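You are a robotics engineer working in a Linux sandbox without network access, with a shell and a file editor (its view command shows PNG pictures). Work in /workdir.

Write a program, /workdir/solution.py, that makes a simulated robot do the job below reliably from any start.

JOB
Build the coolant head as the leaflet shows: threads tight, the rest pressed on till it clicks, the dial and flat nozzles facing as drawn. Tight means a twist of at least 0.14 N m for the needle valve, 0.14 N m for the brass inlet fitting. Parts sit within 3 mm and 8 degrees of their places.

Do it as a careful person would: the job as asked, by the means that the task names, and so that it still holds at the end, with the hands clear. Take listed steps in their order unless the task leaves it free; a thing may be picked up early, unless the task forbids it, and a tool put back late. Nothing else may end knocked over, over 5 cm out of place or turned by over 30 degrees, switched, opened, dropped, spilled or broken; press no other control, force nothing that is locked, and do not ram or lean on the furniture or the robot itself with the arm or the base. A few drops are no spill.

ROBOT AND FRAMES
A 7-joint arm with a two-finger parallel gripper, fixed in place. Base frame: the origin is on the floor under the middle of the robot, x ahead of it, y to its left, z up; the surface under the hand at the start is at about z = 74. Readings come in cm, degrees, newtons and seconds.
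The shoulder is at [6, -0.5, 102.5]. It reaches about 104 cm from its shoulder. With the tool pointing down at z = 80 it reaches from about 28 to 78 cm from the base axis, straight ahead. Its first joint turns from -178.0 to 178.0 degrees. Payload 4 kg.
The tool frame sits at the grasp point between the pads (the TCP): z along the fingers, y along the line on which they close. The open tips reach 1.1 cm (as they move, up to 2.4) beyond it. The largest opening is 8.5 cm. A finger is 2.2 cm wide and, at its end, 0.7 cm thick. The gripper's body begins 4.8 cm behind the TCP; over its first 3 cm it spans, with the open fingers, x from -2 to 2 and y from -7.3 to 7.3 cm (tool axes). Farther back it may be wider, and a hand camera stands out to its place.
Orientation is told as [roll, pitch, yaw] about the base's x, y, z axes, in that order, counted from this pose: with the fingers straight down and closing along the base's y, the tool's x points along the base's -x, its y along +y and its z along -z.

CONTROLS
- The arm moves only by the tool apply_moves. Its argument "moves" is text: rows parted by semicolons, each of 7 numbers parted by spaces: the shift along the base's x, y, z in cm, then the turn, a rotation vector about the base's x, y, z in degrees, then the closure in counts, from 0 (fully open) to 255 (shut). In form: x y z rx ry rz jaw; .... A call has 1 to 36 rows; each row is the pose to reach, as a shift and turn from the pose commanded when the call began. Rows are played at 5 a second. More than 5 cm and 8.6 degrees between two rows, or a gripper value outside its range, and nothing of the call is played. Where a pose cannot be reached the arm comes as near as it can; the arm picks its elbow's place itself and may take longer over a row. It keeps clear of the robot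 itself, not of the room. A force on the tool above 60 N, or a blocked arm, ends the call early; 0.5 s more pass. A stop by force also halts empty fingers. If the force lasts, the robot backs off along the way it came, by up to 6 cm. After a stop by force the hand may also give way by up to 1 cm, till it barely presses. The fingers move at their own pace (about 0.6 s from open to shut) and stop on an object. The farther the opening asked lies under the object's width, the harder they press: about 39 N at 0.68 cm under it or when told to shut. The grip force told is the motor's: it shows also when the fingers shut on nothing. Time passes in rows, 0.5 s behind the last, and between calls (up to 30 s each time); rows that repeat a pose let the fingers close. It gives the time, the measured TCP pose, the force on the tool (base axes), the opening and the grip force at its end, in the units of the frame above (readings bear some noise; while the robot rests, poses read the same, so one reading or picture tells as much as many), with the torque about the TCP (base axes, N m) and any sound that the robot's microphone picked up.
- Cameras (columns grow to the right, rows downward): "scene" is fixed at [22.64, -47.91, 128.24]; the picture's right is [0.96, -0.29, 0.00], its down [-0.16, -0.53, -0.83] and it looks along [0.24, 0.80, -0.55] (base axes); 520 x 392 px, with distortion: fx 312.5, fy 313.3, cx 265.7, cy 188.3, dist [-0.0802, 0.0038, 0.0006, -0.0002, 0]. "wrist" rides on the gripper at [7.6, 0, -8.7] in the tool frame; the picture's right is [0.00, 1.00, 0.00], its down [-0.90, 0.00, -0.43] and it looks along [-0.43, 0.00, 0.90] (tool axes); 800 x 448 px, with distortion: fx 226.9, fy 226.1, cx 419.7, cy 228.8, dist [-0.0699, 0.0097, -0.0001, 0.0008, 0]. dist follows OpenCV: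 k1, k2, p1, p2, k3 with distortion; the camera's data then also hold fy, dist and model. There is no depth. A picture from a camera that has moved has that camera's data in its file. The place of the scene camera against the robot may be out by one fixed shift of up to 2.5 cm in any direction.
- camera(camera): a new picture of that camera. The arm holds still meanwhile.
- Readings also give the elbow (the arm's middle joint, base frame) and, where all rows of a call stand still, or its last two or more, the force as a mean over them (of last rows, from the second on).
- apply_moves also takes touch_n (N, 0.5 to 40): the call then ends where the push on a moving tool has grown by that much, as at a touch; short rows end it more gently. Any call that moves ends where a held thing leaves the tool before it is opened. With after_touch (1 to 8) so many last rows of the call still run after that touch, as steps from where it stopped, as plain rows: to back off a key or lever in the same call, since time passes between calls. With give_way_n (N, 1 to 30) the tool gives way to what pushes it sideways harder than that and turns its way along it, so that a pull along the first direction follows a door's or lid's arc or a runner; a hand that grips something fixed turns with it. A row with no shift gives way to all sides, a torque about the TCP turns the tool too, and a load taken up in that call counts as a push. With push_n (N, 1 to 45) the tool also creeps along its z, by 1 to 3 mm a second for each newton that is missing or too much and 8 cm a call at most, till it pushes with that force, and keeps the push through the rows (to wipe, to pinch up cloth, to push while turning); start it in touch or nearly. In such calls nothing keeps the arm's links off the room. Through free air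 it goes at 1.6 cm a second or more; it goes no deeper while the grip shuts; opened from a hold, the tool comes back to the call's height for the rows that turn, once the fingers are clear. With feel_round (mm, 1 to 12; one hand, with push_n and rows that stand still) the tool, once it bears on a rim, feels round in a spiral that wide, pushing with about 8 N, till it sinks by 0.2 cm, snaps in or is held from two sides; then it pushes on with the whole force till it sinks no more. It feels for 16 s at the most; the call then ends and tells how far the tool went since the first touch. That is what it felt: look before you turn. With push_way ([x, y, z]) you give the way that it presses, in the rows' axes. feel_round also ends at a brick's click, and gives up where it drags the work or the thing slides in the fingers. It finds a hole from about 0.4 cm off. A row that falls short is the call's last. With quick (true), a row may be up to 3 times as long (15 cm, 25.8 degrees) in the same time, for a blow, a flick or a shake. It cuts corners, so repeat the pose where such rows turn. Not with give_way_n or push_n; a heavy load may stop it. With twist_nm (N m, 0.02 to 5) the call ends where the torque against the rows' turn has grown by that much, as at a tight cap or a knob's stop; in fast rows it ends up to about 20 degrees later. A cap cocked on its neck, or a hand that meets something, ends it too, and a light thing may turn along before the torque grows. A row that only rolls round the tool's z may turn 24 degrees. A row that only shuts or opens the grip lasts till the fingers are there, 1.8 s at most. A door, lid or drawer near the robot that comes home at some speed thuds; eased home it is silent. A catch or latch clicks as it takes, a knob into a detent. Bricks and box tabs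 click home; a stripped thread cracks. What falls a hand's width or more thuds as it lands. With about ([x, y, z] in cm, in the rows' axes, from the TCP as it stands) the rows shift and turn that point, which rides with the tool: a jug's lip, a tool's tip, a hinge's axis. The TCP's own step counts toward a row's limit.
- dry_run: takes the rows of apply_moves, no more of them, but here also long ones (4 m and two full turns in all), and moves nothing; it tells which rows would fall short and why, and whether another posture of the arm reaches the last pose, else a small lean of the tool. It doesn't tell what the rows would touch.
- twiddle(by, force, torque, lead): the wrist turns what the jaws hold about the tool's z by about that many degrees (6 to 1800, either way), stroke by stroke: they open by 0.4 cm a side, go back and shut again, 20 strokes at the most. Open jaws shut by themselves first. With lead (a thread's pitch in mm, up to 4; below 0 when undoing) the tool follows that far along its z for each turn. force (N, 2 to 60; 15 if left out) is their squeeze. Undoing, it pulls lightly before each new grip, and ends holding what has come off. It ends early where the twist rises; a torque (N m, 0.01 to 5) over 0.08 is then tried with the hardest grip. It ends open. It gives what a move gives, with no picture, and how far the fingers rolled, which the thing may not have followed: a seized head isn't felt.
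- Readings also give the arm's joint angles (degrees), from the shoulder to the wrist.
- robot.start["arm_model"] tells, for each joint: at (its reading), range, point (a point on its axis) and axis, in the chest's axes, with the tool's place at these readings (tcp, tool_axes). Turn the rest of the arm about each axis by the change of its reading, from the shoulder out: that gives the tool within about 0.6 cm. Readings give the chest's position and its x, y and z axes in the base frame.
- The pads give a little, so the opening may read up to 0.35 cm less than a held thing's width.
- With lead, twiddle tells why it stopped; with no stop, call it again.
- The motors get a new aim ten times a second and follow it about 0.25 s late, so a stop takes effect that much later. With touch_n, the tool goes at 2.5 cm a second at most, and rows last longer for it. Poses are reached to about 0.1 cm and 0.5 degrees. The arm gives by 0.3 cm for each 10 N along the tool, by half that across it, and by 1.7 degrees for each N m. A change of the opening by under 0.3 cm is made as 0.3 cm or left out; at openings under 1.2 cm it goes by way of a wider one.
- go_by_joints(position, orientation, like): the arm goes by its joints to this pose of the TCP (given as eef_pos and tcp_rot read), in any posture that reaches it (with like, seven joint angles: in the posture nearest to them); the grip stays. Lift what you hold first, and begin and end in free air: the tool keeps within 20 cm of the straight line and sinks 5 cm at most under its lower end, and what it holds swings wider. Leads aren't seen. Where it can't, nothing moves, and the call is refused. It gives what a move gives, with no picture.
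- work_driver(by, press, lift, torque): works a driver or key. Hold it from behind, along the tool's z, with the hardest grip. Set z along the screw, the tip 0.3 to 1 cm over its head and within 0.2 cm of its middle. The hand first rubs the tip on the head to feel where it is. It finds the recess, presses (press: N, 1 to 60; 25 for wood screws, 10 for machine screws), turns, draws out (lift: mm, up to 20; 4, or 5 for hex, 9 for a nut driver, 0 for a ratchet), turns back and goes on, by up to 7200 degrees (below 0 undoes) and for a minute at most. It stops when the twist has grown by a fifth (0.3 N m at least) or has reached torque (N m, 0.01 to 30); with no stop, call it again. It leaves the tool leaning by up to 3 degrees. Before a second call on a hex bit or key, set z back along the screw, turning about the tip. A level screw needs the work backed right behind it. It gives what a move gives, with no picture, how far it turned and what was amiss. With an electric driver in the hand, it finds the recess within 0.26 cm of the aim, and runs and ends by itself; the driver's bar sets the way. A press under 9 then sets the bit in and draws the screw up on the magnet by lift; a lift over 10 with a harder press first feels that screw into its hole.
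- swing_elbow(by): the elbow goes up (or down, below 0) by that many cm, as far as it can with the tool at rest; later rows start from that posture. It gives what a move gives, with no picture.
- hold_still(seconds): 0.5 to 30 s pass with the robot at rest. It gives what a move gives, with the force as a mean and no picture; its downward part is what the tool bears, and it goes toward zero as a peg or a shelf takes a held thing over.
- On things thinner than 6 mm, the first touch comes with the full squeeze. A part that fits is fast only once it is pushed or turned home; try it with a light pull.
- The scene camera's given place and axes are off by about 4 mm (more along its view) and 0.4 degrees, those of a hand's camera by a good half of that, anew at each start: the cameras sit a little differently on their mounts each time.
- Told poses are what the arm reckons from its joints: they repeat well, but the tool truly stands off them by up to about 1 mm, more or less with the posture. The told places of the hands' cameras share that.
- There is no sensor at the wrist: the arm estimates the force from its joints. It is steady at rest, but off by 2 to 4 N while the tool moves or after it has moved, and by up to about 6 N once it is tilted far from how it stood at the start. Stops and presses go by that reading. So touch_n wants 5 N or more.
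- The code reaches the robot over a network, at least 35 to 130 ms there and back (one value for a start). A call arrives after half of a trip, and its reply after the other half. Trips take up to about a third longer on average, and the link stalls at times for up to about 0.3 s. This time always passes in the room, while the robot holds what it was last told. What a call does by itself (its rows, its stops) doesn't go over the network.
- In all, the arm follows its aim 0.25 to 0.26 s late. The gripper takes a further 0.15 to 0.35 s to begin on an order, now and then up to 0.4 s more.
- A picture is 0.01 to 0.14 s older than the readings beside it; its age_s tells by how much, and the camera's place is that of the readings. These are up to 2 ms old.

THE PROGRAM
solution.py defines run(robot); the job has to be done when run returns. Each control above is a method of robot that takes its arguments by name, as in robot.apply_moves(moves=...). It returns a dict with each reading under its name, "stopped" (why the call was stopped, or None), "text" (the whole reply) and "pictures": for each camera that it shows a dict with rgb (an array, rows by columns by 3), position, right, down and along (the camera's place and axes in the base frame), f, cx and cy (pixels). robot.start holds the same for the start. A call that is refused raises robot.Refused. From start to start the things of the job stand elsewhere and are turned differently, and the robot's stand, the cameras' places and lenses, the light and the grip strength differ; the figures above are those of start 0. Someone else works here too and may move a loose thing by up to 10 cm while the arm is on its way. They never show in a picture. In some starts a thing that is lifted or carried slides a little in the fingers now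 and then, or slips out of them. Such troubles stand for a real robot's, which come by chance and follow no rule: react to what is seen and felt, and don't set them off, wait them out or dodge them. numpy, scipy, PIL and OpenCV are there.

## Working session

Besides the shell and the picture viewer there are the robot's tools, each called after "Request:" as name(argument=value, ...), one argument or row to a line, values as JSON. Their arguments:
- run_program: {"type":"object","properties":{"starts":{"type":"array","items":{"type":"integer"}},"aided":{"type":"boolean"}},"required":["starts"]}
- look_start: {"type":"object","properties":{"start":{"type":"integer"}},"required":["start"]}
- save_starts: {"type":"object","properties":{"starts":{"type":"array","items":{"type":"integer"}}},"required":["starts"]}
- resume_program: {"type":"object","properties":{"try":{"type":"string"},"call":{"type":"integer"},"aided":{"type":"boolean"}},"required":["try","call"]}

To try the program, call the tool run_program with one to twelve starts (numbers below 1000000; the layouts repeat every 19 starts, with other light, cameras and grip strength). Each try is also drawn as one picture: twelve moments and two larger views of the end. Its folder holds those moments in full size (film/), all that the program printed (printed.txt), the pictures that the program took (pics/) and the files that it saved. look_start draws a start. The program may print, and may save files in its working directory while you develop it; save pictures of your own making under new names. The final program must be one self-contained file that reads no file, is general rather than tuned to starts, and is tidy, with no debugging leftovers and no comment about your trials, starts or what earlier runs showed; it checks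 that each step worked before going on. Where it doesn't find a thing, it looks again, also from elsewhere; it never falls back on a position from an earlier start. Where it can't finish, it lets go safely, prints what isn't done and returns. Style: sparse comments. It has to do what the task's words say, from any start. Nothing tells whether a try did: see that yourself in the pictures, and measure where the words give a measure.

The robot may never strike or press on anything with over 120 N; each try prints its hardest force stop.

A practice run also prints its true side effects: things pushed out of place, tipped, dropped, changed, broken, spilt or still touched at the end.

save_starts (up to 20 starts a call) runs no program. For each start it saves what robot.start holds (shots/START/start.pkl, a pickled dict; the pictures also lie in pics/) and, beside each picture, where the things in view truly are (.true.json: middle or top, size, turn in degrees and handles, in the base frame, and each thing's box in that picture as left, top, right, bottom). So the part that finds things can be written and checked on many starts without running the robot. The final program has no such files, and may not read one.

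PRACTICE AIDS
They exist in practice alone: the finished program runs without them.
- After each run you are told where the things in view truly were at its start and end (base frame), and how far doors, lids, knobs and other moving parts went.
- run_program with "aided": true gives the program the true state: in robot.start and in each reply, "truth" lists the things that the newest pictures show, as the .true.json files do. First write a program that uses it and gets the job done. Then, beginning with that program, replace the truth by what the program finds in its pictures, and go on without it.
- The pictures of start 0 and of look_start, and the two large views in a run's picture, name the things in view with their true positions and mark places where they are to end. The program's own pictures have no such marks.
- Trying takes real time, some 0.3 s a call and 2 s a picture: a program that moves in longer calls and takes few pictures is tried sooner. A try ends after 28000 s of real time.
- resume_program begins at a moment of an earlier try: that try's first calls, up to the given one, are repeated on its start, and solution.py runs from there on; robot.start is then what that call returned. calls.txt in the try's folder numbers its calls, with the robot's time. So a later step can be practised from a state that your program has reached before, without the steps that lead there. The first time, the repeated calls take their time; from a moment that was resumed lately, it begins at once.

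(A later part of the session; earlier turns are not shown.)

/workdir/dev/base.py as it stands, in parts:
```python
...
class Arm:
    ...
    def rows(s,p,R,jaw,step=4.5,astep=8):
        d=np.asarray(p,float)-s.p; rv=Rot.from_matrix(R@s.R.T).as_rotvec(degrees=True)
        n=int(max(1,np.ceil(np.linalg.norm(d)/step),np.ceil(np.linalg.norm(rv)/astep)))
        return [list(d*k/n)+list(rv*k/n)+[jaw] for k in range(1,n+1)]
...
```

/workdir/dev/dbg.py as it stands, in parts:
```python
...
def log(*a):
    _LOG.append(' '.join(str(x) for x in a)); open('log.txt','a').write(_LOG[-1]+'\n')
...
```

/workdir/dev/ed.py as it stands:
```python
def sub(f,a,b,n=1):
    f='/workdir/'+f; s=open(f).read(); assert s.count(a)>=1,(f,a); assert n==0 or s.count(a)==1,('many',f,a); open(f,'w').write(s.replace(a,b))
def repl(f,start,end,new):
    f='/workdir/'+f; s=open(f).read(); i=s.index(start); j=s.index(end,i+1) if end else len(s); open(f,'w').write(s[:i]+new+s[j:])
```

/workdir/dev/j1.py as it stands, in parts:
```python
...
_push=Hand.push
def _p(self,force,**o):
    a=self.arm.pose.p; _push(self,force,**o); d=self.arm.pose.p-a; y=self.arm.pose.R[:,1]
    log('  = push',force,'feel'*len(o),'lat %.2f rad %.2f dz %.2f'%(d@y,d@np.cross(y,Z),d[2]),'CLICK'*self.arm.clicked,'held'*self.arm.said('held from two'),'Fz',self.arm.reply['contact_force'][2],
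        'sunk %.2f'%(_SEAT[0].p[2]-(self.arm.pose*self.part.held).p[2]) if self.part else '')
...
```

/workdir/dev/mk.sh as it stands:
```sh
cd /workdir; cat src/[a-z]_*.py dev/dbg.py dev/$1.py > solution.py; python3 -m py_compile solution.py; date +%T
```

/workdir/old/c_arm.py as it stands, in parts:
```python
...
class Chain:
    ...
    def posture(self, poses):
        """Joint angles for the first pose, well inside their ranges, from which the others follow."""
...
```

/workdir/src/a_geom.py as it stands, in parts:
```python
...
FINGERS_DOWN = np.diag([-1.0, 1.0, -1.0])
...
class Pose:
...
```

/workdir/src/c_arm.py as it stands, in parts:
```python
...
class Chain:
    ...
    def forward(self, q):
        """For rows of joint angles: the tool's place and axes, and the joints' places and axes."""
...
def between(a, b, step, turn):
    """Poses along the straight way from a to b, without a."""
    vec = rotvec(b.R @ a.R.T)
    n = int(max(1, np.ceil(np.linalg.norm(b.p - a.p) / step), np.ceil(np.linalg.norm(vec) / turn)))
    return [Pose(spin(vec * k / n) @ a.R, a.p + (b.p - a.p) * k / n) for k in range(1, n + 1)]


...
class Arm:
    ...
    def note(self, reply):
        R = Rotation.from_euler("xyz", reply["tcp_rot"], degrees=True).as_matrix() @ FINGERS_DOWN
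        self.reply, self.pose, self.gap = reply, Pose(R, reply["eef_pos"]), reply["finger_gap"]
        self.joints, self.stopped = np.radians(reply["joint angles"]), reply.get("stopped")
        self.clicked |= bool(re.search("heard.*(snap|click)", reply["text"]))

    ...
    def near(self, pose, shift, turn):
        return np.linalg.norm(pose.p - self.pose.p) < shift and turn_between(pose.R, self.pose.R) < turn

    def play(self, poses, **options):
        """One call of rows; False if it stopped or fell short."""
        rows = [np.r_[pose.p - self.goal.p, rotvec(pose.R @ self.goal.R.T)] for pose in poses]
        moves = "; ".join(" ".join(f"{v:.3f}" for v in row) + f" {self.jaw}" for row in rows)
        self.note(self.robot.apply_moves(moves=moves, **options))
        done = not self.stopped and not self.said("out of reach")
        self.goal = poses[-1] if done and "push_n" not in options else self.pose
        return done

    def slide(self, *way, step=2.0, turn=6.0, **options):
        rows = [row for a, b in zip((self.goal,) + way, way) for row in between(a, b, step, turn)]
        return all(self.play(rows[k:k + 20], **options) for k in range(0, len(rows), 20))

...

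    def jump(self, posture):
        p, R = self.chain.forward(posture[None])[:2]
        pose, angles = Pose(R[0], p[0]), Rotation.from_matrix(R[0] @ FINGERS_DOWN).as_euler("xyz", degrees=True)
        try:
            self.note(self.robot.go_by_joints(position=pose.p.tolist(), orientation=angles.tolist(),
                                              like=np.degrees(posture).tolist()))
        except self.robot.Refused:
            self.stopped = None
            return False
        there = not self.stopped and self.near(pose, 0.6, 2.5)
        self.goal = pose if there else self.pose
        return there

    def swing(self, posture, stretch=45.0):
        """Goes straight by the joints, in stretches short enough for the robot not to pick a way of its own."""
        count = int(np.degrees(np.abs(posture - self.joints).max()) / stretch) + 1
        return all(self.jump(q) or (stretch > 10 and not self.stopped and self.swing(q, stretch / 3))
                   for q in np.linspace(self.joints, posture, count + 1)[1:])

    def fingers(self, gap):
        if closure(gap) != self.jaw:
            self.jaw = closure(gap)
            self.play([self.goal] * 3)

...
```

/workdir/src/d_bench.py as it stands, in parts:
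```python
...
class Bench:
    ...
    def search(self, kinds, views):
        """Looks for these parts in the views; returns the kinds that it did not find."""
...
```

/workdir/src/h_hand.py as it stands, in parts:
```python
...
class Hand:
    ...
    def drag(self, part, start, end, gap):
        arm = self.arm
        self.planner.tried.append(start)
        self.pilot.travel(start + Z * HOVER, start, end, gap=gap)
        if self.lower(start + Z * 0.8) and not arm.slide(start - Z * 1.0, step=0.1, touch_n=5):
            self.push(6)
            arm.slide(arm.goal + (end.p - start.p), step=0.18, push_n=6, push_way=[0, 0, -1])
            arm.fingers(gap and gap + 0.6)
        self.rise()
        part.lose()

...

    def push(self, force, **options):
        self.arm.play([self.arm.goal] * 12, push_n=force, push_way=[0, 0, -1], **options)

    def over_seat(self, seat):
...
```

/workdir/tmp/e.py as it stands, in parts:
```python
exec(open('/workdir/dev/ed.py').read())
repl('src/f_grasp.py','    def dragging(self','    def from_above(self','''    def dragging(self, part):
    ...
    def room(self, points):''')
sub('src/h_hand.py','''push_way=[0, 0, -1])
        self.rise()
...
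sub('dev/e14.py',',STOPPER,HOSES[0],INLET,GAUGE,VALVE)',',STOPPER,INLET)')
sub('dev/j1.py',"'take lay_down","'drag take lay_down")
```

Request:
resume_program(
  try="040_start79",
  call=499,
)

```text
start 79: the program ran to its end; ended at 1469 s after 9 calls; force stops 0; side effects: none; picture: runs/041_start79/film.png
truly, at the start (base frame, cm): needle valve middle [67.3, 25.2, 75.1], turned 58.0 degrees; needle valve middle [51.5, 24.4, 75.1], turned 121.0 degrees; needle valve middle [76.0, 6.5, 75.1], turned 63.0 degrees; needle valve middle [52.8, 40.1, 75.1], turned 24.0 degrees; brass inlet fitting middle [76.9, 14.8, 75.2], turned 12.0 degrees; black stopper middle [75.9, 44.4, 75.0], turned -125.0 degrees; pressure gauge middle [80.0, -11.1, 75.1], turned -148.0 degrees; stub coolant hose middle [63.1, -13.9, 75.0], turned -96.0 degrees; short coolant hose middle [72.0, -10.2, 79.6], turned -90.0 degrees; medium coolant hose middle [72.0, -24.6, 81.1], turned -90.0 degrees; long coolant hose middle [72.0, -15.0, 82.5], turned -90.0 degrees; needle nozzle middle [81.1, -29.0, 74.7], turned 177.0 degrees; round nozzle middle [52.2, -32.1, 74.9], turned -83.0 degrees; flat nozzle middle [51.5, 4.0, 74.8], turned -151.0 degrees; fan nozzle middle [64.2, -32.4, 74.8], turned 115.0 degrees; valve block middle [66.0, 39.5, 75.2], turned -90.0 degrees
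truly, at the end (base frame, cm): needle valve middle [59.2, 1.9, 78.3], turned -130.0 degrees; needle valve middle [59.2, 7.3, 78.3], turned -128.0 degrees; needle valve middle [59.2, 12.7, 78.3], turned -163.0 degrees; needle valve middle [59.2, 18.1, 78.3], turned -152.0 degrees; brass inlet fitting middle [61.5, 23.5, 78.8], turned -78.0 degrees; black stopper middle [59.2, -3.5, 77.4], turned -175.0 degrees; pressure gauge middle [63.8, -3.5, 79.4], turned -90.0 degrees; stub coolant hose middle [63.8, 18.1, 79.2], turned -61.0 degrees; short coolant hose middle [63.8, 12.7, 80.7], turned 1.0 degrees; medium coolant hose middle [63.8, 7.3, 82.1], turned -14.0 degrees; long coolant hose middle [63.8, 1.9, 83.6], turned -80.0 degrees; needle nozzle middle [81.1, -29.0, 74.7], turned 177.0 degrees; round nozzle middle [52.2, -32.1, 74.9], turned -83.0 degrees; flat nozzle middle [51.5, 4.0, 74.8], turned -151.0 degrees; fan nozzle middle [64.2, -32.4, 74.8], turned 115.0 degrees; hose block middle [72.0, -15.0, 75.2], turned -90.0 degrees
start [64.25, 1.79, 90.08] [-0.4, 0.3, -179.9] [-1.0, 3.2, 6.9] 1441.7 [ 1. 44. -1. 69.  0. 68. -2.]
push [64.37, 1.7, 90.03] [-0.4, 0.9, -179.8] [-7.3, 2.2, 29.3] 1444.7 [ 1. 44. -1. 69.  0. 67. -1.]
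     [] ['stopped', 't', 'eef_pos', 'tcp_rot', 'contact_force', 'mean force', 'wrist_torque', 'finger_gap', 'grasp_force', 'joint angles', 'elbow', "joints allow a turn about the tool's z of", 'chest position', 'chest axes', 'pictures']
feel [63.23, 1.88, 90.0] [0.4, 1.1, -179.5] [3.3, 0.8, 8.7] 1460.1 [ 2. 42. -0. 72.  1. 65. -2.]
     ['the tool went since the first touch: [-1.13, 0.2, 0.0]'] ['stopped', 't', 'eef_pos', 'tcp_rot', 'contact_force', 'mean force', 'wrist_torque', 'finger_gap', 'grasp_force', 'joint angles', 'elbow', "joints allow a turn about the tool's z of", 'the tool went since the first touch', 'chest position', 'chest axes', 'pictures']
sync [63.25, 1.86, 90.03] [0.3, 1.1, -179.5] [1.5, -1.2, 1.0] 1461.0 [ 2. 42. -0. 72.  1. 65. -2.]
     [] ['stopped', 't', 'eef_pos', 'tcp_rot', 'contact_force', 'wrist_torque', 'finger_gap', 'grasp_force', 'joint angles', 'elbow', 'chest position', 'chest axes', 'pictures']
push [63.59, 1.91, 89.85] [0.2, 2.6, -179.5] [-6.0, -1.2, 42.1] 1464.0 [ 2. 41. -0. 74.  1. 62. -2.]
     ['heard: snap'] ['stopped', 't', 'eef_pos', 'tcp_rot', 'contact_force', 'mean force', 'wrist_torque', 'finger_gap', 'grasp_force', 'joint angles', 'elbow', "joints allow a turn about the tool's z of", 'chest position', 'chest axes', 'heard', 'pictures']
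sync [63.57, 1.9, 89.85] [0.2, 2.7, -179.5] [1.0, -0.8, 1.6] 1464.9 [ 2. 41. -0. 74.  1. 62. -2.]
open [63.57, 1.9, 89.85] [0.2, 2.6, -179.5] [0.8, -1.1, 1.0] 1466.5 [ 2. 41. -0. 74.  1. 62. -2.]
rise [63.54, 1.9, 91.35] [0.2, 2.7, -179.5] [0.3, -0.3, 0.9] 1467.3 [ 2. 40. -0. 73.  1. 64. -2.]
rise [63.54, 1.87, 92.8] [0.2, 2.6, -179.5] [0.9, -0.3, -0.4] 1468.1 [ 2. 40. -0. 71.  1. 66. -2.]
rise [63.56, 1.99, 94.29] [0.2, 2.6, -179.5] [1.2, 1.0, 0.1] 1468.9 [ 2. 39. -0. 70.  1. 69. -2.]
```

```bash
cd /workdir; cat runs/0[234]*_start*/log.txt | grep -oE "go_by dq [0-9]+" | awk '{d=$3; b=(d<3?"0-2":d<6?"3-5":d<11?"6-10":d<21?"11-20":"21+"); c[b]++} END{for(k in c)print k,c[k]}'; cat runs/0[234]*_start*/log.txt | grep -E "go_by dq (1[1-9]|[2-9][0-9]|[0-9]{3}) " | cut -c1-110 | sort -k4 -n -r | head -24; grep -h "REFUSED" runs/0[34]*_start*/log.txt | sed -E 's/.*REFUSED //; s/\[.*//' | sort | uniq -c
```

```text
3-5 321
21+ 8
11-20 8
0-2 10496
6-10 43
   #127 go_by dq 35 t 457.1 p 49.32 35.16 81.67 q 23 64 -16 50 -6 87 131 F -1.6 0.9 -0.1 gap 0.0 stopped: the 
   #414 go_by dq 31 t 1223.6 p 54.58 -20.66 90.76 q -65 45 -26 93 -38 54 107 F -0.3 -0.9 -0.1 gap 0.0 heard: t
   #54 go_by dq 28 t 115.4 p 66.49 70.23 80.59 q 48 75 -11 40 47 19 -45 F 0.3 0.9 -0.9 gap 0.0 stopped: the he
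   #172 go_by dq 27 t 507.1 p 42.15 30.98 84.09 q 21 36 -1 108 -46 41 26 F 1.2 -2.3 1.8 gap 0.0 stopped: the h
   #414 go_by dq 25 t 1296.3 p 44.26 27.76 81.22 q -2 51 -26 95 -21 50 124 F 0.5 0.4 -0.5 gap 0.0 stopped: the
   #396 go_by dq 25 t 1187.2 p 45.74 30.16 83.37 q 1 50 -18 95 -38 53 57 F -1.7 2.8 -1.1 gap 0.0 stopped: the 
   #130 go_by dq 25 t 434.5 p 51.12 27.61 83.9 q 9 56 -10 70 -25 76 78 F 1.5 -1.3 1.8 gap 0.0 stopped: the hel
   #557 go_by dq 24 t 1573.3 p 42.83 21.8 81.53 q 17 37 -19 105 16 44 45 F 0.1 -0.4 1.4 gap 0.0 stopped: the h
   #300 go_by dq 20 t 1038.6 p 59.4 30.96 82.07 q 43 44 27 101 -74 27 37 F -0.2 -3.8 0.4 gap 0.0 stopped: the 
   #232 go_by dq 20 t 404.3 p 54.74 -48.02 110.78 q -43 20 2 100 62 -1 -57 F -2.7 -3.6 -0.5 gap 2.04
   #953 go_by dq 14 t 2317.7 p 32.22 23.79 109.18 q 27 -1 -15 100 0 71 0 F 1.3 0.1 -1.7 gap 8.51
   #800 go_by dq 14 t 2060.2 p 19.72 34.35 109.18 q 53 1 -15 98 0 71 0 F -0.3 0.9 -0.2 gap 8.51
   #434 go_by dq 12 t 1270.4 p 40.99 37.19 82.02 q 5 56 -26 92 -33 52 72 F -1.1 2.8 -1.3 gap 0.0 stopped: the 
   #575 go_by dq 11 t 1714.5 p 31.99 64.03 109.52 q 78 22 12 100 -40 -1 40 F 0.3 1.4 -1.0 gap 0.0 heard: thud 
   #551 go_by dq 11 t 1504.6 p 62.22 12.69 108.04 q 72 16 62 116 20 3 142 F -0.7 -0.4 -3.6 gap 2.05
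   #54 go_by dq 11 t 114.3 p 55.74 73.02 80.75 q 58 68 4 56 14 8 -29 F -2.3 -0.1 0.1 gap 0.0 stopped: the held
     34 it found no way there; nothing moved 
```

```bash
cd /workdir; python3 - <<'E'
exec(open('/workdir/dev/ed.py').read())
sub('src/c_arm.py','''        """One call of rows; False if it stopped or fell short."""''','''        """One call of rows; False if it stopped or fell short. A push leaves the aim beyond the tool, so it is reset."""''')
sub('src/c_arm.py','''        self.goal = poses[-1] if done and "push_n" not in options else self.pose
        return done
''','''        self.goal = poses[-1] if done else self.pose
        if done and "push_n" in options:
            self.jump(self.joints, self.pose)
        return done
''')
repl('src/c_arm.py','    def jump(self','    def swing(','''    def jump(self, posture, pose=None):
        pose = pose or Pose(*[rows[0] for rows in self.chain.forward(posture[None])[1::-1]])
        angles = Rotation.from_matrix(pose.R @ FINGERS_DOWN).as_euler("xyz", degrees=True)
        try:
            self.note(self.robot.go_by_joints(position=pose.p.tolist(), orientation=angles.tolist(),
                                              like=np.degrees(posture).tolist()))
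        except self.robot.Refused:
            self.stopped = None
            return False
        there = not self.stopped and self.near(pose, 0.6, 2.5)
        self.goal = pose if there else self.pose
        return there

''')
E
sed -n '/def jump/,/def fingers/p' src/c_arm.py; grep -h -o "the commanded pose now lies.*" runs/040_start79/printed.txt runs/0*/printed.txt | head -2
```

```text
    def jump(self, posture, pose=None):
        pose = pose or Pose(*[rows[0] for rows in self.chain.forward(posture[None])[1::-1]])
        angles = Rotation.from_matrix(pose.R @ FINGERS_DOWN).as_euler("xyz", degrees=True)
        try:
            self.note(self.robot.go_by_joints(position=pose.p.tolist(), orientation=angles.tolist(),
                                              like=np.degrees(posture).tolist()))
        except self.robot.Refused:
            self.stopped = None
            return False
        there = not self.stopped and self.near(pose, 0.6, 2.5)
        self.goal = pose if there else self.pose
        return there

    def swing(self, posture, stretch=45.0):
        """Goes straight by the joints, in stretches short enough for the robot not to pick a way of its own."""
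        count = int(np.degrees(np.abs(posture - self.joints).max()) / stretch) + 1
        return all(self.jump(q) or (stretch > 10 and not self.stopped and self.swing(q, stretch / 3))
                   for q in np.linspace(self.joints, posture, count + 1)[1:])

    def fingers(self, gap):
the commanded pose now lies on the row's line, as far along as the tool got"] stopped in row 10: the force on the tool changed by as much as was asked; the commanded pose now lies on the row's line, as far along as the tool got
the commanded pose now lies on the row's line, as far along as the tool got"] stopped in row 6: the force on the tool changed by as much as was asked; the commanded pose now lies on the row's line, as far along as the tool got
```

```bash
cd /workdir; python3 - <<'E'
exec(open('/workdir/dev/ed.py').read())
sub('src/c_arm.py','''    def jump(self, posture, pose=None):
        pose = pose or Pose(*[rows[0] for rows in self.chain.forward(posture[None])[1::-1]])
''','''    def jump(self, pose, posture):
''')
sub('src/c_arm.py','self.jump(self.joints, self.pose)','self.jump(self.pose, self.joints)')
repl('src/c_arm.py','        count = int(np.degrees(np.abs(posture - self.joints)','    def fingers(','''        stops = np.linspace(self.joints, posture, int(np.degrees(np.abs(posture - self.joints).max()) / stretch) + 2)[1:]
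        return all(self.jump(Pose(R, p), q) or (stretch > 10 and not self.stopped and self.swing(q, stretch / 3))
                   for q, p, R in zip(stops, *self.chain.forward(stops)[:2]))

''')
sub('src/h_hand.py','''            self.push(6)
            arm.slide(arm.goal + (end.p - start.p), step=0.18, push_n=6, push_way=[0, 0, -1])
''','''            self.push(6, between(arm.goal, arm.goal + (end.p - start.p), 0.18, 9))
''')
sub('src/h_hand.py','''    def push(self, force, **options):
        self.arm.play([self.arm.goal] * 12, push_n=force, push_way=[0, 0, -1], **options)
''','''    def push(self, force, way=(), **options):
        self.arm.play([self.arm.goal] * 12 + list(way), push_n=force, push_way=[0, 0, -1], **options)
''')
sub('dev/j1.py','def _p(self,force,**o):\n    a=self.arm.pose.p; _push(self,force,**o)','def _p(self,force,*w,**o):\n    a=self.arm.pose.p; _push(self,force,*w,**o)')
E
grep -n "jump" src/*.py dev/j1.py dev/dbg.py | cut -c1-100; sh dev/mk.sh j1
```

```text
src/c_arm.py:121:            self.jump(self.pose, self.joints)
src/c_arm.py:136:    def jump(self, pose, posture):
src/c_arm.py:151:        return all(self.jump(Pose(R, p), q) or (stretch > 10 and not self.stopped a
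00:52:18
```

Request:
run_program(
  starts=[78,81,82,83,84,85,86,87],
)

```text
start 78: the program ran to its end; ended at 1728 s after 665 calls; force stops 0; side effects: none; picture: runs/042_start78/film.png
truly, at the start (base frame, cm): needle valve middle [73.8, 14.8, 75.1], turned -78.0 degrees; needle valve middle [61.0, 19.1, 75.3], turned 103.0 degrees; needle valve middle [52.3, 39.9, 75.1], turned 71.0 degrees; needle valve middle [69.0, 39.8, 75.1], turned 135.0 degrees; brass inlet fitting middle [69.2, 33.6, 75.2], turned 71.0 degrees; black stopper middle [69.8, 4.4, 75.0], turned -89.0 degrees; pressure gauge middle [74.8, -32.5, 75.1], turned -79.0 degrees; stub coolant hose middle [71.8, -22.1, 75.0], turned 70.0 degrees; short coolant hose middle [65.3, -15.7, 79.6], turned -97.0 degrees; medium coolant hose middle [63.6, -30.0, 81.1], turned -97.0 degrees; long coolant hose middle [64.7, -20.5, 82.5], turned -97.0 degrees; needle nozzle middle [52.4, -43.0, 74.7], turned -142.0 degrees; round nozzle middle [41.9, -15.0, 74.9], turned 91.0 degrees; flat nozzle middle [64.5, 0.0, 74.8], turned 139.0 degrees; fan nozzle middle [42.2, -36.2, 74.8], turned 103.0 degrees; valve block middle [61.0, 29.5, 75.2], turned -90.0 degrees
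truly, at the end (base frame, cm): needle valve middle [54.2, 2.7, 78.3], turned -106.0 degrees; needle valve middle [54.2, -8.1, 78.3], turned 125.0 degrees; needle valve middle [54.2, 8.1, 78.3], turned -135.0 degrees; needle valve middle [54.2, -2.7, 78.3], turned -161.0 degrees; brass inlet fitting middle [56.5, 13.5, 78.8], turned 46.0 degrees; black stopper middle [54.2, -13.5, 77.4], turned -174.0 degrees; pressure gauge middle [58.8, -13.5, 79.4], turned -90.0 degrees; stub coolant hose middle [58.8, 8.1, 79.2], turned -130.0 degrees; short coolant hose middle [58.8, 2.7, 80.7], turned -23.0 degrees; medium coolant hose middle [58.8, -2.7, 82.1], turned -75.0 degrees; long coolant hose middle [58.8, -8.1, 83.6], turned 69.0 degrees; needle nozzle middle [58.8, 8.1, 84.3], turned 175.0 degrees; round nozzle middle [58.8, 2.7, 86.3], turned 163.0 degrees; flat nozzle middle [58.8, -2.7, 89.4], turned 90.0 degrees; fan nozzle middle [58.8, -8.1, 92.3], turned 90.0 degrees; hose block middle [64.7, -20.5, 75.2], turned -97.0 degrees
trying again: on the way, the held thing left the tool; the commanded pose is now the measured one
the coolant head is built

start 81: the program ran to its end; ended at 1709 s after 698 calls; force stops 0; side effects: none; picture: runs/042_start81/film.png
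truly, at the start (base frame, cm): needle valve middle [52.8, 53.0, 75.1], turned 128.0 degrees; needle valve middle [47.1, 34.6, 75.1], turned -79.0 degrees; needle valve middle [71.1, 34.0, 75.1], turned 129.0 degrees; needle valve middle [46.3, 23.0, 75.1], turned -50.0 degrees; brass inlet fitting middle [68.9, 11.0, 75.2], turned -119.0 degrees; pressure gauge middle [49.2, 15.0, 75.1], turned 0.0 degrees; stub coolant hose middle [50.8, 2.6, 75.0], turned 83.0 degrees; short coolant hose middle [74.1, -11.5, 79.6], turned -91.0 degrees; medium coolant hose middle [73.9, -25.9, 81.1], turned -91.0 degrees; long coolant hose middle [74.0, -16.3, 82.5], turned -91.0 degrees; needle nozzle middle [63.8, -13.9, 74.7], turned -79.0 degrees; round nozzle middle [64.5, -1.3, 74.9], turned -5.0 degrees; flat nozzle middle [37.9, -8.3, 74.8], turned 50.0 degrees; fan nozzle middle [37.1, -21.6, 74.8], turned -130.0 degrees; valve block middle [61.0, 39.5, 75.2], turned -90.0 degrees
truly, at the end (base frame, cm): needle valve middle [54.2, 7.3, 78.3], turned -149.0 degrees; needle valve middle [54.2, 12.7, 78.3], turned -130.0 degrees; needle valve middle [54.2, 1.9, 78.3], turned 98.0 degrees; needle valve middle [54.2, 18.1, 78.3], turned 155.0 degrees; brass inlet fitting middle [56.5, 23.5, 78.8], turned -129.0 degrees; black stopper middle [54.2, -3.5, 77.4], turned -170.0 degrees; pressure gauge middle [58.8, -3.5, 79.4], turned -90.0 degrees; stub coolant hose middle [58.8, 18.1, 79.2], turned 102.0 degrees; short coolant hose middle [58.8, 12.7, 80.7], turned -1.0 degrees; medium coolant hose middle [58.8, 7.3, 82.1], turned -1.0 degrees; long coolant hose middle [58.8, 1.9, 83.6], turned -16.0 degrees; needle nozzle middle [58.8, 18.1, 84.3], turned 170.0 degrees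; round nozzle middle [58.6, 12.8, 86.5], turned -179.0 degrees; flat nozzle middle [58.8, 7.3, 89.4], turned 90.0 degrees; fan nozzle middle [58.8, 1.9, 92.3], turned 90.0 degrees; hose block middle [74.0, -16.3, 75.2], turned -91.0 degrees
trying again: on the way, the held thing left the tool; the commanded pose is now the measured one
trying again: on the way, the held thing left the tool; the commanded pose is now the measured one
trying again: the stub hose is not where it was
the coolant head is built

start 82: the program ran to its end; ended at 1716 s after 690 calls; force stops 0; side effects: none; picture: runs/042_start82/film.png
truly, at the start (base frame, cm): needle valve middle [64.3, 43.5, 75.1], turned 151.0 degrees; needle valve middle [62.9, 78.2, 75.1], turned 111.0 degrees; needle valve middle [67.7, 67.9, 75.1], turned 70.0 degrees; needle valve middle [57.0, 50.0, 75.1], turned 63.0 degrees; brass inlet fitting middle [47.8, 55.1, 75.2], turned 106.0 degrees; black stopper middle [32.6, 58.7, 75.0], turned -168.0 degrees; pressure gauge middle [33.5, 29.3, 75.1], turned 104.0 degrees; stub coolant hose middle [64.1, 30.5, 75.0], turned -154.0 degrees; short coolant hose middle [60.6, 13.7, 79.6], turned -89.0 degrees; medium coolant hose middle [60.9, -0.7, 81.1], turned -89.0 degrees; long coolant hose middle [60.7, 8.9, 82.5], turned -89.0 degrees; needle nozzle middle [59.3, 40.8, 74.7], turned 89.0 degrees; round nozzle middle [49.5, -14.9, 74.9], turned -78.0 degrees; flat nozzle middle [43.0, 31.4, 74.8], turned 146.0 degrees; fan nozzle middle [61.1, -14.7, 74.8], turned -136.0 degrees; hose block middle [60.7, 8.9, 75.2], turned -89.0 degrees
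truly, at the end (base frame, cm): needle valve middle [49.2, 37.7, 78.3], turned -137.0 degrees; needle valve middle [49.2, 43.1, 78.3], turned -122.0 degrees; needle valve middle [49.2, 32.3, 78.3], turned -145.0 degrees; needle valve middle [49.2, 26.9, 78.3], turned -146.0 degrees; brass inlet fitting middle [51.5, 48.5, 78.8], turned -135.0 degrees; black stopper middle [49.2, 21.5, 77.4], turned -124.0 degrees; pressure gauge middle [53.8, 21.5, 79.4], turned -90.0 degrees; stub coolant hose middle [53.8, 43.1, 79.2], turned -58.0 degrees; short coolant hose middle [53.8, 37.7, 80.7], turned 34.0 degrees; medium coolant hose middle [53.8, 32.3, 82.1], turned -59.0 degrees; long coolant hose middle [53.8, 26.9, 83.6], turned -59.0 degrees; needle nozzle middle [53.8, 43.0, 84.4], turned 165.0 degrees; round nozzle middle [53.8, 37.7, 86.3], turned -162.0 degrees; flat nozzle middle [53.8, 32.3, 89.4], turned 90.0 degrees; fan nozzle middle [53.8, 26.9, 92.3], turned 90.0 degrees; hose block middle [60.7, 8.9, 75.2], turned -89.0 degrees
trying again: the needle valve slipped out
the coolant head is built

start 83: the program ran to its end; ended at 1851 s after 749 calls; force stops 0; side effects: none; picture: runs/042_start83/film.png
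truly, at the start (base frame, cm): needle valve middle [49.4, 47.8, 75.1], turned 41.0 degrees; needle valve middle [60.6, 28.6, 75.1], turned 172.0 degrees; needle valve middle [71.0, 8.4, 75.1], turned -142.0 degrees; needle valve middle [63.6, 52.4, 75.1], turned 131.0 degrees; brass inlet fitting middle [67.8, 37.3, 75.2], turned 147.0 degrees; black stopper middle [74.2, 21.0, 75.0], turned 10.0 degrees; pressure gauge middle [67.1, 10.6, 75.1], turned -105.0 degrees; stub coolant hose middle [64.3, -24.8, 75.0], turned -64.0 degrees; short coolant hose middle [72.7, -7.7, 79.6], turned -94.0 degrees; medium coolant hose middle [71.8, -22.1, 81.1], turned -94.0 degrees; long coolant hose middle [72.4, -12.5, 82.5], turned -94.0 degrees; needle nozzle middle [71.5, 4.1, 74.7], turned 1.0 degrees; round nozzle middle [53.8, -34.9, 74.9], turned -85.0 degrees; flat nozzle middle [44.3, 12.0, 74.8], turned 52.0 degrees; fan nozzle middle [46.5, -24.4, 74.8], turned 33.0 degrees; valve block middle [59.6, 38.2, 75.2], turned -98.0 degrees
truly, at the end (base frame, cm): needle valve middle [54.2, 18.1, 78.3], turned -152.0 degrees; needle valve middle [54.2, 1.9, 78.3], turned -119.0 degrees; needle valve middle [54.2, 7.3, 78.3], turned -119.0 degrees; needle valve middle [54.2, 12.7, 78.3], turned -145.0 degrees; brass inlet fitting middle [56.5, 23.5, 78.8], turned -135.0 degrees; black stopper middle [54.2, -3.5, 77.4], turned -132.0 degrees; pressure gauge middle [58.8, -3.5, 79.4], turned -90.0 degrees; stub coolant hose middle [58.8, 18.1, 79.2], turned 142.0 degrees; short coolant hose middle [58.8, 12.7, 80.7], turned 31.0 degrees; medium coolant hose middle [58.8, 7.3, 82.1], turned -80.0 degrees; long coolant hose middle [58.8, 1.9, 83.6], turned -95.0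 degrees; needle nozzle middle [58.7, 18.1, 84.3], turned 169.0 degrees; round nozzle middle [58.8, 12.7, 86.3], turned -177.0 degrees; flat nozzle middle [58.8, 7.3, 89.4], turned 90.0 degrees; fan nozzle middle [58.8, 1.9, 92.3], turned 90.0 degrees; hose block middle [72.4, -12.5, 75.2], turned -94.0 degrees
trying again: the flat nozzle did not go into its seat
the coolant head is built

start 84: the program ran to its end; ended at 1814 s after 741 calls; force stops 0; side effects: none; picture: runs/042_start84/film.png
truly, at the start (base frame, cm): needle valve middle [45.6, 34.2, 75.1], turned -173.0 degrees; needle valve middle [43.8, 28.3, 75.1], turned -125.0 degrees; needle valve middle [70.4, 44.1, 75.1], turned -18.0 degrees; needle valve middle [46.1, 24.1, 75.1], turned 108.0 degrees; brass inlet fitting middle [66.4, 35.8, 75.2], turned -133.0 degrees; black stopper middle [59.1, 23.3, 75.0], turned 62.0 degrees; pressure gauge middle [66.9, 23.1, 75.1], turned 20.0 degrees; stub coolant hose middle [62.9, 13.3, 75.0], turned 159.0 degrees; short coolant hose middle [61.4, -7.9, 79.6], turned -105.0 degrees; medium coolant hose middle [57.6, -21.9, 81.1], turned -105.0 degrees; long coolant hose middle [60.1, -12.6, 82.5], turned -105.0 degrees; needle nozzle middle [80.1, -13.2, 74.7], turned -114.0 degrees; round nozzle middle [51.7, -29.9, 74.9], turned -157.0 degrees; flat nozzle middle [48.0, -14.8, 74.8], turned 95.0 degrees; fan nozzle middle [67.5, 7.3, 74.8], turned 165.0 degrees; hose block middle [60.1, -12.6, 75.2], turned -105.0 degrees
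truly, at the end (base frame, cm): needle valve middle [49.2, 17.7, 78.3], turned -77.0 degrees; needle valve middle [49.2, 23.1, 78.3], turned 154.0 degrees; needle valve middle [49.2, 12.3, 78.3], turned -126.0 degrees; needle valve middle [49.2, 6.9, 78.3], turned -107.0 degrees; brass inlet fitting middle [51.5, 28.5, 78.8], turned 140.0 degrees; black stopper middle [49.2, 1.5, 77.4], turned -109.0 degrees; pressure gauge middle [53.8, 1.5, 79.4], turned -90.0 degrees; stub coolant hose middle [53.8, 23.1, 79.2], turned -58.0 degrees; short coolant hose middle [53.8, 17.7, 80.7], turned -2.0 degrees; medium coolant hose middle [53.8, 12.3, 82.1], turned -91.0 degrees; long coolant hose middle [53.8, 6.9, 83.6], turned 89.0 degrees; needle nozzle middle [53.8, 23.1, 84.3], turned 149.0 degrees; round nozzle middle [53.8, 17.7, 86.3], turned 149.0 degrees; flat nozzle middle [53.8, 12.3, 89.4], turned 90.0 degrees; fan nozzle middle [53.8, 6.9, 92.3], turned -90.0 degrees; hose block middle [60.1, -12.6, 75.2], turned -105.0 degrees
trying again: the fan nozzle is not where it was
trying again: the fingers missed the fan nozzle
the coolant head is built

start 85: the program ran to its end; ended at 1577 s after 634 calls; force stops 0; side effects: none; picture: runs/042_start85/film.png
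truly, at the start (base frame, cm): needle valve middle [48.4, 23.0, 75.1], turned 155.0 degrees; needle valve middle [68.9, 18.9, 75.1], turned -107.0 degrees; needle valve middle [53.6, 30.1, 75.1], turned 44.0 degrees; needle valve middle [65.6, 34.1, 75.1], turned -122.0 degrees; brass inlet fitting middle [67.3, 14.2, 75.2], turned 97.0 degrees; black stopper middle [70.7, -10.3, 75.0], turned -112.0 degrees; pressure gauge middle [53.5, -49.3, 75.1], turned -61.0 degrees; stub coolant hose middle [72.8, -57.9, 75.0], turned 154.0 degrees; short coolant hose middle [71.7, -26.1, 79.6], turned -90.0 degrees; medium coolant hose middle [71.8, -40.5, 81.1], turned -90.0 degrees; long coolant hose middle [71.8, -30.9, 82.5], turned -90.0 degrees; needle nozzle middle [63.7, -12.0, 74.7], turned 33.0 degrees; round nozzle middle [46.3, -55.2, 74.9], turned -93.0 degrees; flat nozzle middle [55.9, -34.4, 74.8], turned 35.0 degrees; fan nozzle middle [46.7, -37.7, 74.8], turned 147.0 degrees
truly, at the end (base frame, cm): needle valve middle [54.2, -1.9, 78.3], turned -121.0 degrees; needle valve middle [54.2, -18.1, 78.3], turned 102.0 degrees; needle valve middle [54.2, -7.3, 78.3], turned -108.0 degrees; needle valve middle [54.2, -12.7, 78.3], turned -146.0 degrees; brass inlet fitting middle [56.5, 3.5, 78.8], turned 149.0 degrees; black stopper middle [54.2, -23.5, 77.4], turned -146.0 degrees; pressure gauge middle [58.8, -23.5, 79.4], turned -90.0 degrees; stub coolant hose middle [58.8, -1.9, 79.2], turned -164.0 degrees; short coolant hose middle [58.8, -7.3, 80.7], turned -30.0 degrees; medium coolant hose middle [58.8, -12.7, 82.1], turned -44.0 degrees; long coolant hose middle [58.8, -18.1, 83.6], turned -30.0 degrees; needle nozzle middle [58.7, -1.9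, 84.3], turned 132.0 degrees; round nozzle middle [58.8, -7.3, 86.3], turned 48.0 degrees; flat nozzle middle [58.8, -12.7, 89.4], turned 90.0 degrees; fan nozzle middle [58.8, -18.1, 92.3], turned 90.0 degrees; hose block middle [71.8, -30.9, 75.2], turned -90.0 degrees
the coolant head is built

start 86: the program ran to its end; ended at 2447 s after 1060 calls; force stops 0; side effects: ch nozzle flat on the floor; picture: runs/042_start86/film.png
truly, at the start (base frame, cm): needle valve middle [58.2, 31.3, 75.1], turned 90.0 degrees; needle valve middle [45.5, 23.8, 75.1], turned -124.0 degrees; needle valve middle [41.5, 49.8, 75.1], turned 101.0 degrees; needle valve middle [67.7, 50.9, 75.1], turned -140.0 degrees; brass inlet fitting middle [42.5, 44.1, 75.2], turned 4.0 degrees; pressure gauge middle [73.3, 7.4, 75.1], turned 19.0 degrees; stub coolant hose middle [41.4, -24.1, 75.0], turned -60.0 degrees; short coolant hose middle [58.5, 5.5, 79.6], turned -101.0 degrees; medium coolant hose middle [55.8, -8.7, 81.1], turned -101.0 degrees; long coolant hose middle [57.6, 0.8, 82.5], turned -101.0 degrees; needle nozzle middle [78.9, -6.1, 74.7], turned 111.0 degrees; round nozzle middle [66.8, -20.4, 74.9], turned 169.0 degrees; flat nozzle middle [82.1, 11.9, 74.8], turned 173.0 degrees; fan nozzle middle [66.2, 21.3, 74.8], turned 153.0 degrees
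truly, at the end (base frame, cm): needle valve middle [49.2, 16.9, 78.3], turned -105.0 degrees; needle valve middle [49.2, 22.3, 78.3], turned -108.0 degrees; needle valve middle [49.2, 33.1, 78.3], turned -172.0 degrees; needle valve middle [49.2, 27.7, 78.3], turned -147.0 degrees; brass inlet fitting middle [51.5, 38.5, 78.8], turned -141.0 degrees; black stopper middle [49.2, 11.5, 77.4], turned -109.0 degrees; pressure gauge middle [53.8, 11.5, 79.4], turned -90.0 degrees; stub coolant hose middle [53.8, 33.1, 79.2], turned -58.0 degrees; short coolant hose middle [53.8, 27.7, 80.7], turned 2.0 degrees; medium coolant hose middle [53.8, 22.3, 82.1], turned 109.0 degrees; long coolant hose middle [53.8, 16.9, 83.6], turned 94.0 degrees; needle nozzle middle [53.7, 33.2, 84.4], turned 178.0 degrees; round nozzle middle [53.8, 27.7, 86.3], turned -178.0 degrees; fan nozzle middle [66.2, 21.3, 74.8], turned 153.0 degrees; hose block middle [57.6, 0.8, 75.2], turned -101.0 degrees
trying again: the inlet fitting did not go into its seat
trying again: on the way, the held thing left the tool; the commanded pose is now the measured one
trying again: the flat nozzle is nowhere to be seen
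trying again: the flat nozzle is nowhere to be seen
trying again: the flat nozzle is nowhere to be seen
trying again: the flat nozzle is nowhere to be seen
trying again: the flat nozzle is nowhere to be seen
trying again: the flat nozzle is nowhere to be seen
trying again: the flat nozzle is nowhere to be seen
trying again: the flat nozzle is nowhere to be seen
trying again: the flat nozzle is nowhere to be seen
trying again: the flat nozzle is nowhere to be seen
giving up: the flat nozzle could not be fitted
not done: flat nozzle, fan nozzle

start 87: the program ran to its end; ended at 1543 s after 602 calls; force stops 0; side effects: none; picture: runs/042_start87/film.png
truly, at the start (base frame, cm): needle valve middle [63.3, 22.2, 75.1], turned 155.0 degrees; needle valve middle [74.8, 16.5, 75.1], turned 87.0 degrees; needle valve middle [67.6, 6.8, 75.1], turned 136.0 degrees; needle valve middle [72.1, 46.1, 75.1], turned 40.0 degrees; brass inlet fitting middle [48.3, 35.2, 75.2], turned 93.0 degrees; black stopper middle [41.1, 48.5, 75.0], turned -10.0 degrees; pressure gauge middle [41.2, -17.7, 75.1], turned 14.0 degrees; stub coolant hose middle [73.6, -8.2, 75.0], turned -52.0 degrees; short coolant hose middle [66.0, -8.4, 79.6], turned -90.0 degrees; medium coolant hose middle [65.9, -22.8, 81.1], turned -90.0 degrees; long coolant hose middle [66.0, -13.2, 82.5], turned -90.0 degrees; needle nozzle middle [40.4, -7.5, 74.7], turned 89.0 degrees; round nozzle middle [84.8, -21.4, 74.9], turned -73.0 degrees; flat nozzle middle [41.5, 9.7, 74.8], turned -16.0 degrees; fan nozzle middle [46.3, -7.4, 74.8], turned 160.0 degrees; hose block middle [66.0, -13.2, 75.2], turned -90.0 degrees
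truly, at the end (base frame, cm): needle valve middle [54.2, 1.9, 78.3], turned -106.0 degrees; needle valve middle [54.2, 18.1, 78.3], turned -152.0 degrees; needle valve middle [54.2, 7.3, 78.3], turned -134.0 degrees; needle valve middle [54.2, 12.7, 78.3], turned -107.0 degrees; brass inlet fitting middle [56.5, 23.5, 78.8], turned 156.0 degrees; black stopper middle [54.2, -3.5, 77.4], turned -132.0 degrees; pressure gauge middle [58.8, -3.5, 79.4], turned -90.0 degrees; stub coolant hose middle [58.8, 18.1, 79.2], turned -161.0 degrees; short coolant hose middle [58.8, 12.7, 80.7], turned -1.0 degrees; medium coolant hose middle [58.8, 7.3, 82.1], turned -77.0 degrees; long coolant hose middle [58.8, 1.9, 83.6], turned 90.0 degrees; needle nozzle middle [58.7, 18.1, 84.3], turned 150.0 degrees; round nozzle middle [58.8, 12.7, 86.3], turned -165.0 degrees; flat nozzle middle [58.8, 7.3, 89.4], turned 90.0 degrees; fan nozzle middle [58.8, 1.9, 92.3], turned 90.0 degrees; hose block middle [66.0, -13.2, 75.2], turned -91.0 degrees
trying again: the inlet fitting is not where it was
the coolant head is built
```

```bash
cd /workdir; grep -n "take round nozzle" -A60 runs/042_start81/log.txt | grep -A18 "inhand" | cut -c1-215 | head -20; echo; grep -n "take flat nozzle" -A22 runs/042_start86/log.txt | cut -c1-175 | head -24
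```

```text
710-  = inhand 39 round nozzle like 0.79 -> 0.82 (0.84) lat 0.25 ax 0.22 turn 4.6
711-   #570 apply 4r [-0.02 -0.06 -1.89 -4.42 1.18 0.17 255] {'touch_n': 8} t 1489.2 p 57.06 12.89 87.15 q 35 43 -6 129 118 61 15 F 2.4 -0.1 1.4 gap 2.05
712-   #571 apply 1r [0.01 0.05 -0.21 0 0 0 255]  t 1489.9 p 57.11 12.98 86.98 q 35 44 -6 129 118 61 15 F 0.4 -1.1 1.4 gap 2.05
713-   #572 apply 7r [0 0 -1.3 0 0 0 255] {'touch_n': 6} t 1491.4 p 57.08 12.96 86.81 q 35 44 -6 129 119 62 14 F 0.4 -0.7 3.3 gap 2.05 stopped in row 4: the force on the tool changed by as much as was asked; the com
714-   #573 apply 12r [0 0 0 0 0 0 255] {'push_n': 20, 'push_way': [0, 0, -1]} t 1494.3 p 57.09 12.96 86.74 q 35 45 -6 129 119 62 13 F -4.3 -1.8 18.5 gap 2.05
715-   #574 go_by dq 0 t 1495.2 p 57.07 12.96 86.78 q 35 45 -6 129 119 63 13 F 1.5 -2.4 4.1 gap 2.05
716-  = push 20  lat -0.00 rad -0.01 dz -0.03   Fz 4.1 sunk -0.27
717-   #575 apply 12r [0 0 0 0 0 0 255] {'push_n': 20, 'push_way': [0, 0, -1], 'feel_round': 5} t 1501.7 p 57.16 13.13 85.8 q 37 51 -6 131 123 72 3 F -0.2 -1.9 12.4 gap 2.05 the tool went since the first touch: [0.0
718-  = push 20 feel lat 0.22 rad 0.04 dz -0.98  held Fz 2.5 sunk 0.54
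719-   #576 apply 12r [0 0 0 0 0 0 255] {'push_n': 32, 'push_way': [0, 0, -1]} t 1504.6 p 57.18 13.13 85.54 q 38 53 -6 131 123 75 0 F -5.7 -1.5 27.7 gap 2.05
720-   #577 go_by dq 0 t 1505.5 p 57.17 13.13 85.53 q 38 53 -6 131 123 75 0 F 1.1 -0.5 2.8 gap 2.05
721-  = push 32  lat 0.01 rad 0.01 dz -0.27   Fz 2.8 sunk 0.75
722-   #578 apply 8r [0 0 0.8 0 0 0 255] {'touch_n': 6} t 1506.9 p 57.16 13.13 85.54 q 38 53 -6 131 123 75 1 F 0.8 -0.3 0.5 gap 2.05 stopped in row 4: the force on the tool changed by as much as was asked; the comma
723-   #579 apply 1r [0.02 0 0 -0.14 -0.28 0.01 255] {'touch_n': 20} t 1507.7 p 57.15 13.13 85.53 q 38 53 -6 131 123 75 0 F 0.8 -1.2 2.2 gap 2.05
724-  = letgo end [ 0.22  0.2  -0.75]
725-   #580 apply 3r [0 0 0 0 0 0 155]  t 1509.3 p 57.15 13.13 85.52 q 38 53 -5 131 123 75 0 F 0.8 -1.2 2.6 gap 3.33
726-   #581 apply 4r [0 0 4.5 0 0 0 155]  t 1510.7 p 57.18 13.11 90.03 q 38 45 -6 132 121 71 6 F 1.7 -0.4 1.8 gap 3.33
727-> take flat nozzle  G(r0.0 c1.7 t61 w2.1 o4.5 sq1) cpu 63
728-   #582 apply 8r [0 -0.02 13.99 0.05 -0.11 -0.01 155]  t 1513.5 p 57.18 13.06 104.06 q 36 21 -7 127 107 58 34 F 2.0 -0.3 1.4 gap 3.33
--

739:> take flat nozzle  G(r1.6 c0.4 t40 w2.2 o4.6 sq0) cpu 66
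740-   #598 apply 9r [-0.04 0.02 14 -0.07 -0.1 0.11 155]  t 1624.3 p 51.95 27.76 103.59 q 55 24 -6 123 102 59 38 F -2.1 -0.2 1.5 gap 3.36
741-   #599 apply 3r [0 0 0 0 0 0 30]  t 1626.0 p 51.96 27.76 103.56 q 55 24 -6 123 102 59 38 F -2.1 0.1 1.3 gap 7.48
742-   #600 go_by dq 0 t 1629.1 p 58.43 13.06 93.21 q 34 37 -6 95 56 63 54 F -1.8 -0.2 0.4 gap 7.48
743-   #601 go_by dq 0 t 1632.1 p 63.86 12.67 84.64 q 11 51 -8 65 12 68 69 F -1.6 -0.1 0.2 gap 7.53
744-   #602 go_by dq 2 t 1635.0 p 81.34 9.0 91.27 q -11 65 -11 36 -31 71 84 F 0.2 1.9 0.3 gap 7.48
745-   #603 apply 6r [0 -0 -10 0 0 0 30]  t 1636.8 p 81.4 9.04 81.32 q -12 71 -12 41 -31 62 90 F -0.1 1.0 1.8 gap 7.53
746-   #604 camera
747-  = refit 41 flat nozzle like 0.99 sight 1.00 mid [82.21 11.86 74.83] moved [ 0.08 -0.08  0.  ] turn 0.5 
748-   #605 apply 3r [0 0 0 0 0 0 119]  t 1639.0 p 81.38 9.04 81.27 q -12 71 -12 41 -31 62 90 F 0.1 1.0 1.6 gap 4.48
749-   #606 apply 1r [0.1 -0.09 0 -0 0 0.47 119]  t 1639.7 p 81.51 8.92 81.32 q -12 72 -12 40 -31 63 90 F -0.8 1.1 2.6 gap 4.51
750-   #607 apply 9r [0 0 -4.5 0 -0 -0 119] {'touch_n': 8} t 1642.3 p 81.47 8.94 76.78 q -12 75 -13 40 -31 60 93 F 0.9 0.7 2.7 gap 4.48
751-   #608 apply 3r [0 0 0 0 0 0 255]  t 1644.1 p 81.47 8.92 76.82 q -12 75 -13 40 -31 60 93 F 0.8 0.7 2.9 gap 2.07
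752-   #609 apply 4r [0 0 4.5 0 0 0 255]  t 1645.5 p 81.41 8.95 81.29 q -11 71 -11 40 -32 63 91 F 1.1 1.1 0.4 gap 2.04
753-> lay_down cpu 67
754-   #610 apply 7r [-0.07 0.01 10.02 -0.07 0.11 0.19 255]  t 1647.7 p 81.37 8.95 91.31 q -11 65 -10 35 -31 72 84 F -0.3 0.6 0.6 gap 2.04
755-   #611 go_by dq 1 t 1649.6 p 66.05 17.33 103.23 q -3 40 -7 60 -29 75 97 F 1.1 2.1 1.4 gap 2.04
756-   #612 go_by dq 0 t 1651.5 p 46.29 19.94 110.44 q 7 15 0 85 -29 80 110 F 0.6 0.9 0.4 gap 2.04
757-   #613 go_by dq 32 t 1652.9 p 46.53 24.07 104.94 q 9 23 -4 85 -29 77 116 F 0.0 1.4 -1.0 gap 0.0 heard: thud, thud stopped: the held thing left the tool; the commanded pos
758-!! lay_down on the way, the held thing left the tool; the commanded pose is now the measured one
759-> back_off cpu 68
760-   #614 apply 3r [0 0 0 0 0 0 255]  t 1654.1 p 46.62 23.93 105.24 q 9 22 -3 85 -29 77 116 F 0.0 0.8 0.0 gap 0.0 heard: thud
761-   #615 apply 3r [0 0 0 0 0 0 165]  t 1655.6 p 46.62 23.93 105.24 q 9 22 -3 85 -29 77 116 F -0.1 0.9 0.1 gap 3.0
```

```bash
cd /workdir; cat > tmp/q8.py <<'E'
import glob,re,numpy as np
seen=set()
for f in sorted(glob.glob('runs/0[1-4]*_start*/log.txt')):
    L=open(f).read().split('\n'); part=''; last=None
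    for k,l in enumerate(L):
        if l.startswith('> take '): part=l[7:].split('  ')[0]
        m=re.match(r'\s+#(\d+) (\w+) (.*?) t ([\d.]+) p (\S+) (\S+) (\S+) q',l)
        if m and 'left the tool' in l:
            p=np.array(m.groups()[4:7],float); rest='\n'.join(L[k:])
            r=re.search(r'= refit \d+ '+part+r' .*?mid \[(.*?)\]',rest); lost='nowhere' in rest and part+' is nowhere' in rest
            q=np.array(r[1].split(),float) if r else None
            key=(f[9:17],part,round(p[0]))
            if key in seen: continue
            seen.add(key)
            print(f[5:16],'%-15s'%part,m[2],p.round(),'h %2.0f'%(p[2]-76),'-> %s d %2.0f'%(q[:2].round(),np.hypot(*(q-p)[:2])) if r else 'LOST')
E
python3 tmp/q8.py | sort -k9 -n | cut -c1-100
```

```text
019_start19 stopper         apply [44. 32. 79.] h  3 -> [42. 29.] d  3
020_start39 needle nozzle   apply [ 37.  29. 106.] h 30 -> [24. 30.] d 13
020_start39 needle nozzle   go_by [ 32.  64. 110.] h 34 -> [31. 60.] d  4
026_start48 stopper         go_by [40. 39. 85.] h  9 -> [43. 39.] d  2
026_start48 stopper         go_by [43. 27. 85.] h  9 -> [33. 24.] d 11
026_start51 stub hose       apply [ 58. -30. 105.] h 29 -> [ 67. -17.] d 16
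027_start48 stopper         go_by [56. 73. 81.] h  5 -> [58. 72.] d  2
027_start48 stub hose       apply [ 50. -23.  93.] h 17 -> [ 50. -22.] d  1
028_start48 stopper         go_by [66. 70. 81.] h  5 -> [69. 69.] d  3
028_start48 stub hose       apply [ 51. -22.  81.] h  5 -> [ 54. -21.] d  3
031_start62 stub hose       go_by [ 55. -21.  91.] h 15 -> [ 55. -18.] d  2
035_start53                 apply [64. 30. 77.] h  1 LOST
035_start58                 apply [43. 33. 80.] h  4 LOST
035_start58                 apply [66. 38. 81.] h  5 LOST
036_start53                 apply [ 43. -23.  78.] h  2 LOST
036_start58                 apply [ 46. -30.  77.] h  1 LOST
040_start74 stopper         go_by [59. 31. 82.] h  6 -> [58. 36.] d  6
042_start86 flat nozzle     go_by [ 47.  24. 105.] h 29 LOST
042_start84 fan nozzle      apply [73. 14. 77.] h  1 -> [66. 10.] d  9
026_start48 fan nozzle      apply [66. 21. 80.] h  4 -> [66. 22.] d  1
019_start19 needle valve    go_by [42. 31. 81.] h  5 -> [43. 29.] d  2
026_start50 needle valve    apply [49. 66. 81.] h  5 -> [61. 42.] d 27
031_start58 flat nozzle     apply [58. 25. 81.] h  5 -> [58. 24.] d  1
031_start61 pressure gauge  go_by [44. 28. 81.] h  5 -> [45. 36.] d  8
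042_start78 inlet fitting   go_by [46. 30. 81.] h  5 -> [51. 26.] d  6
042_start82 needle valve    apply [34. 40. 81.] h  5 -> [33. 42.] d  2
019_start19 needle valve    go_by [64. 28. 82.] h  6 -> [67. 20.] d  9
026_start52 stub hose       go_by [41. 37. 82.] h  6 LOST
031_start61 needle valve    go_by [49. 35. 82.] h  6 -> [45. 36.] d  5
040_start74 needle nozzle   go_by [43. 22. 82.] h  6 -> [43. 16.] d  5
040_start79 inlet fitting   go_by [71. 18. 82.] h  6 -> [82. 14.] d 12
042_start81 needle valve    go_by [48. 28. 82.] h  6 -> [45. 21.] d  8
026_start52 stub hose       go_by [46. 30. 83.] h  7 -> [23. 61.] d 38
026_start50 needle valve    go_by [42. 31. 84.] h  8 -> [40. 34.] d  3
040_start80 needle valve    go_by [51. 28. 84.] h  8 -> [48. 19.] d  9
042_start81 pressure gauge  go_by [49. 15. 84.] h  8 -> [41.  9.] d 10
031_start61 inlet fitting   go_by [47. 31. 85.] h  9 -> [62. 23.] d 17
026_start50 round nozzle    apply [36. 40. 88.] h 12 -> [45. 38.] d 10
```

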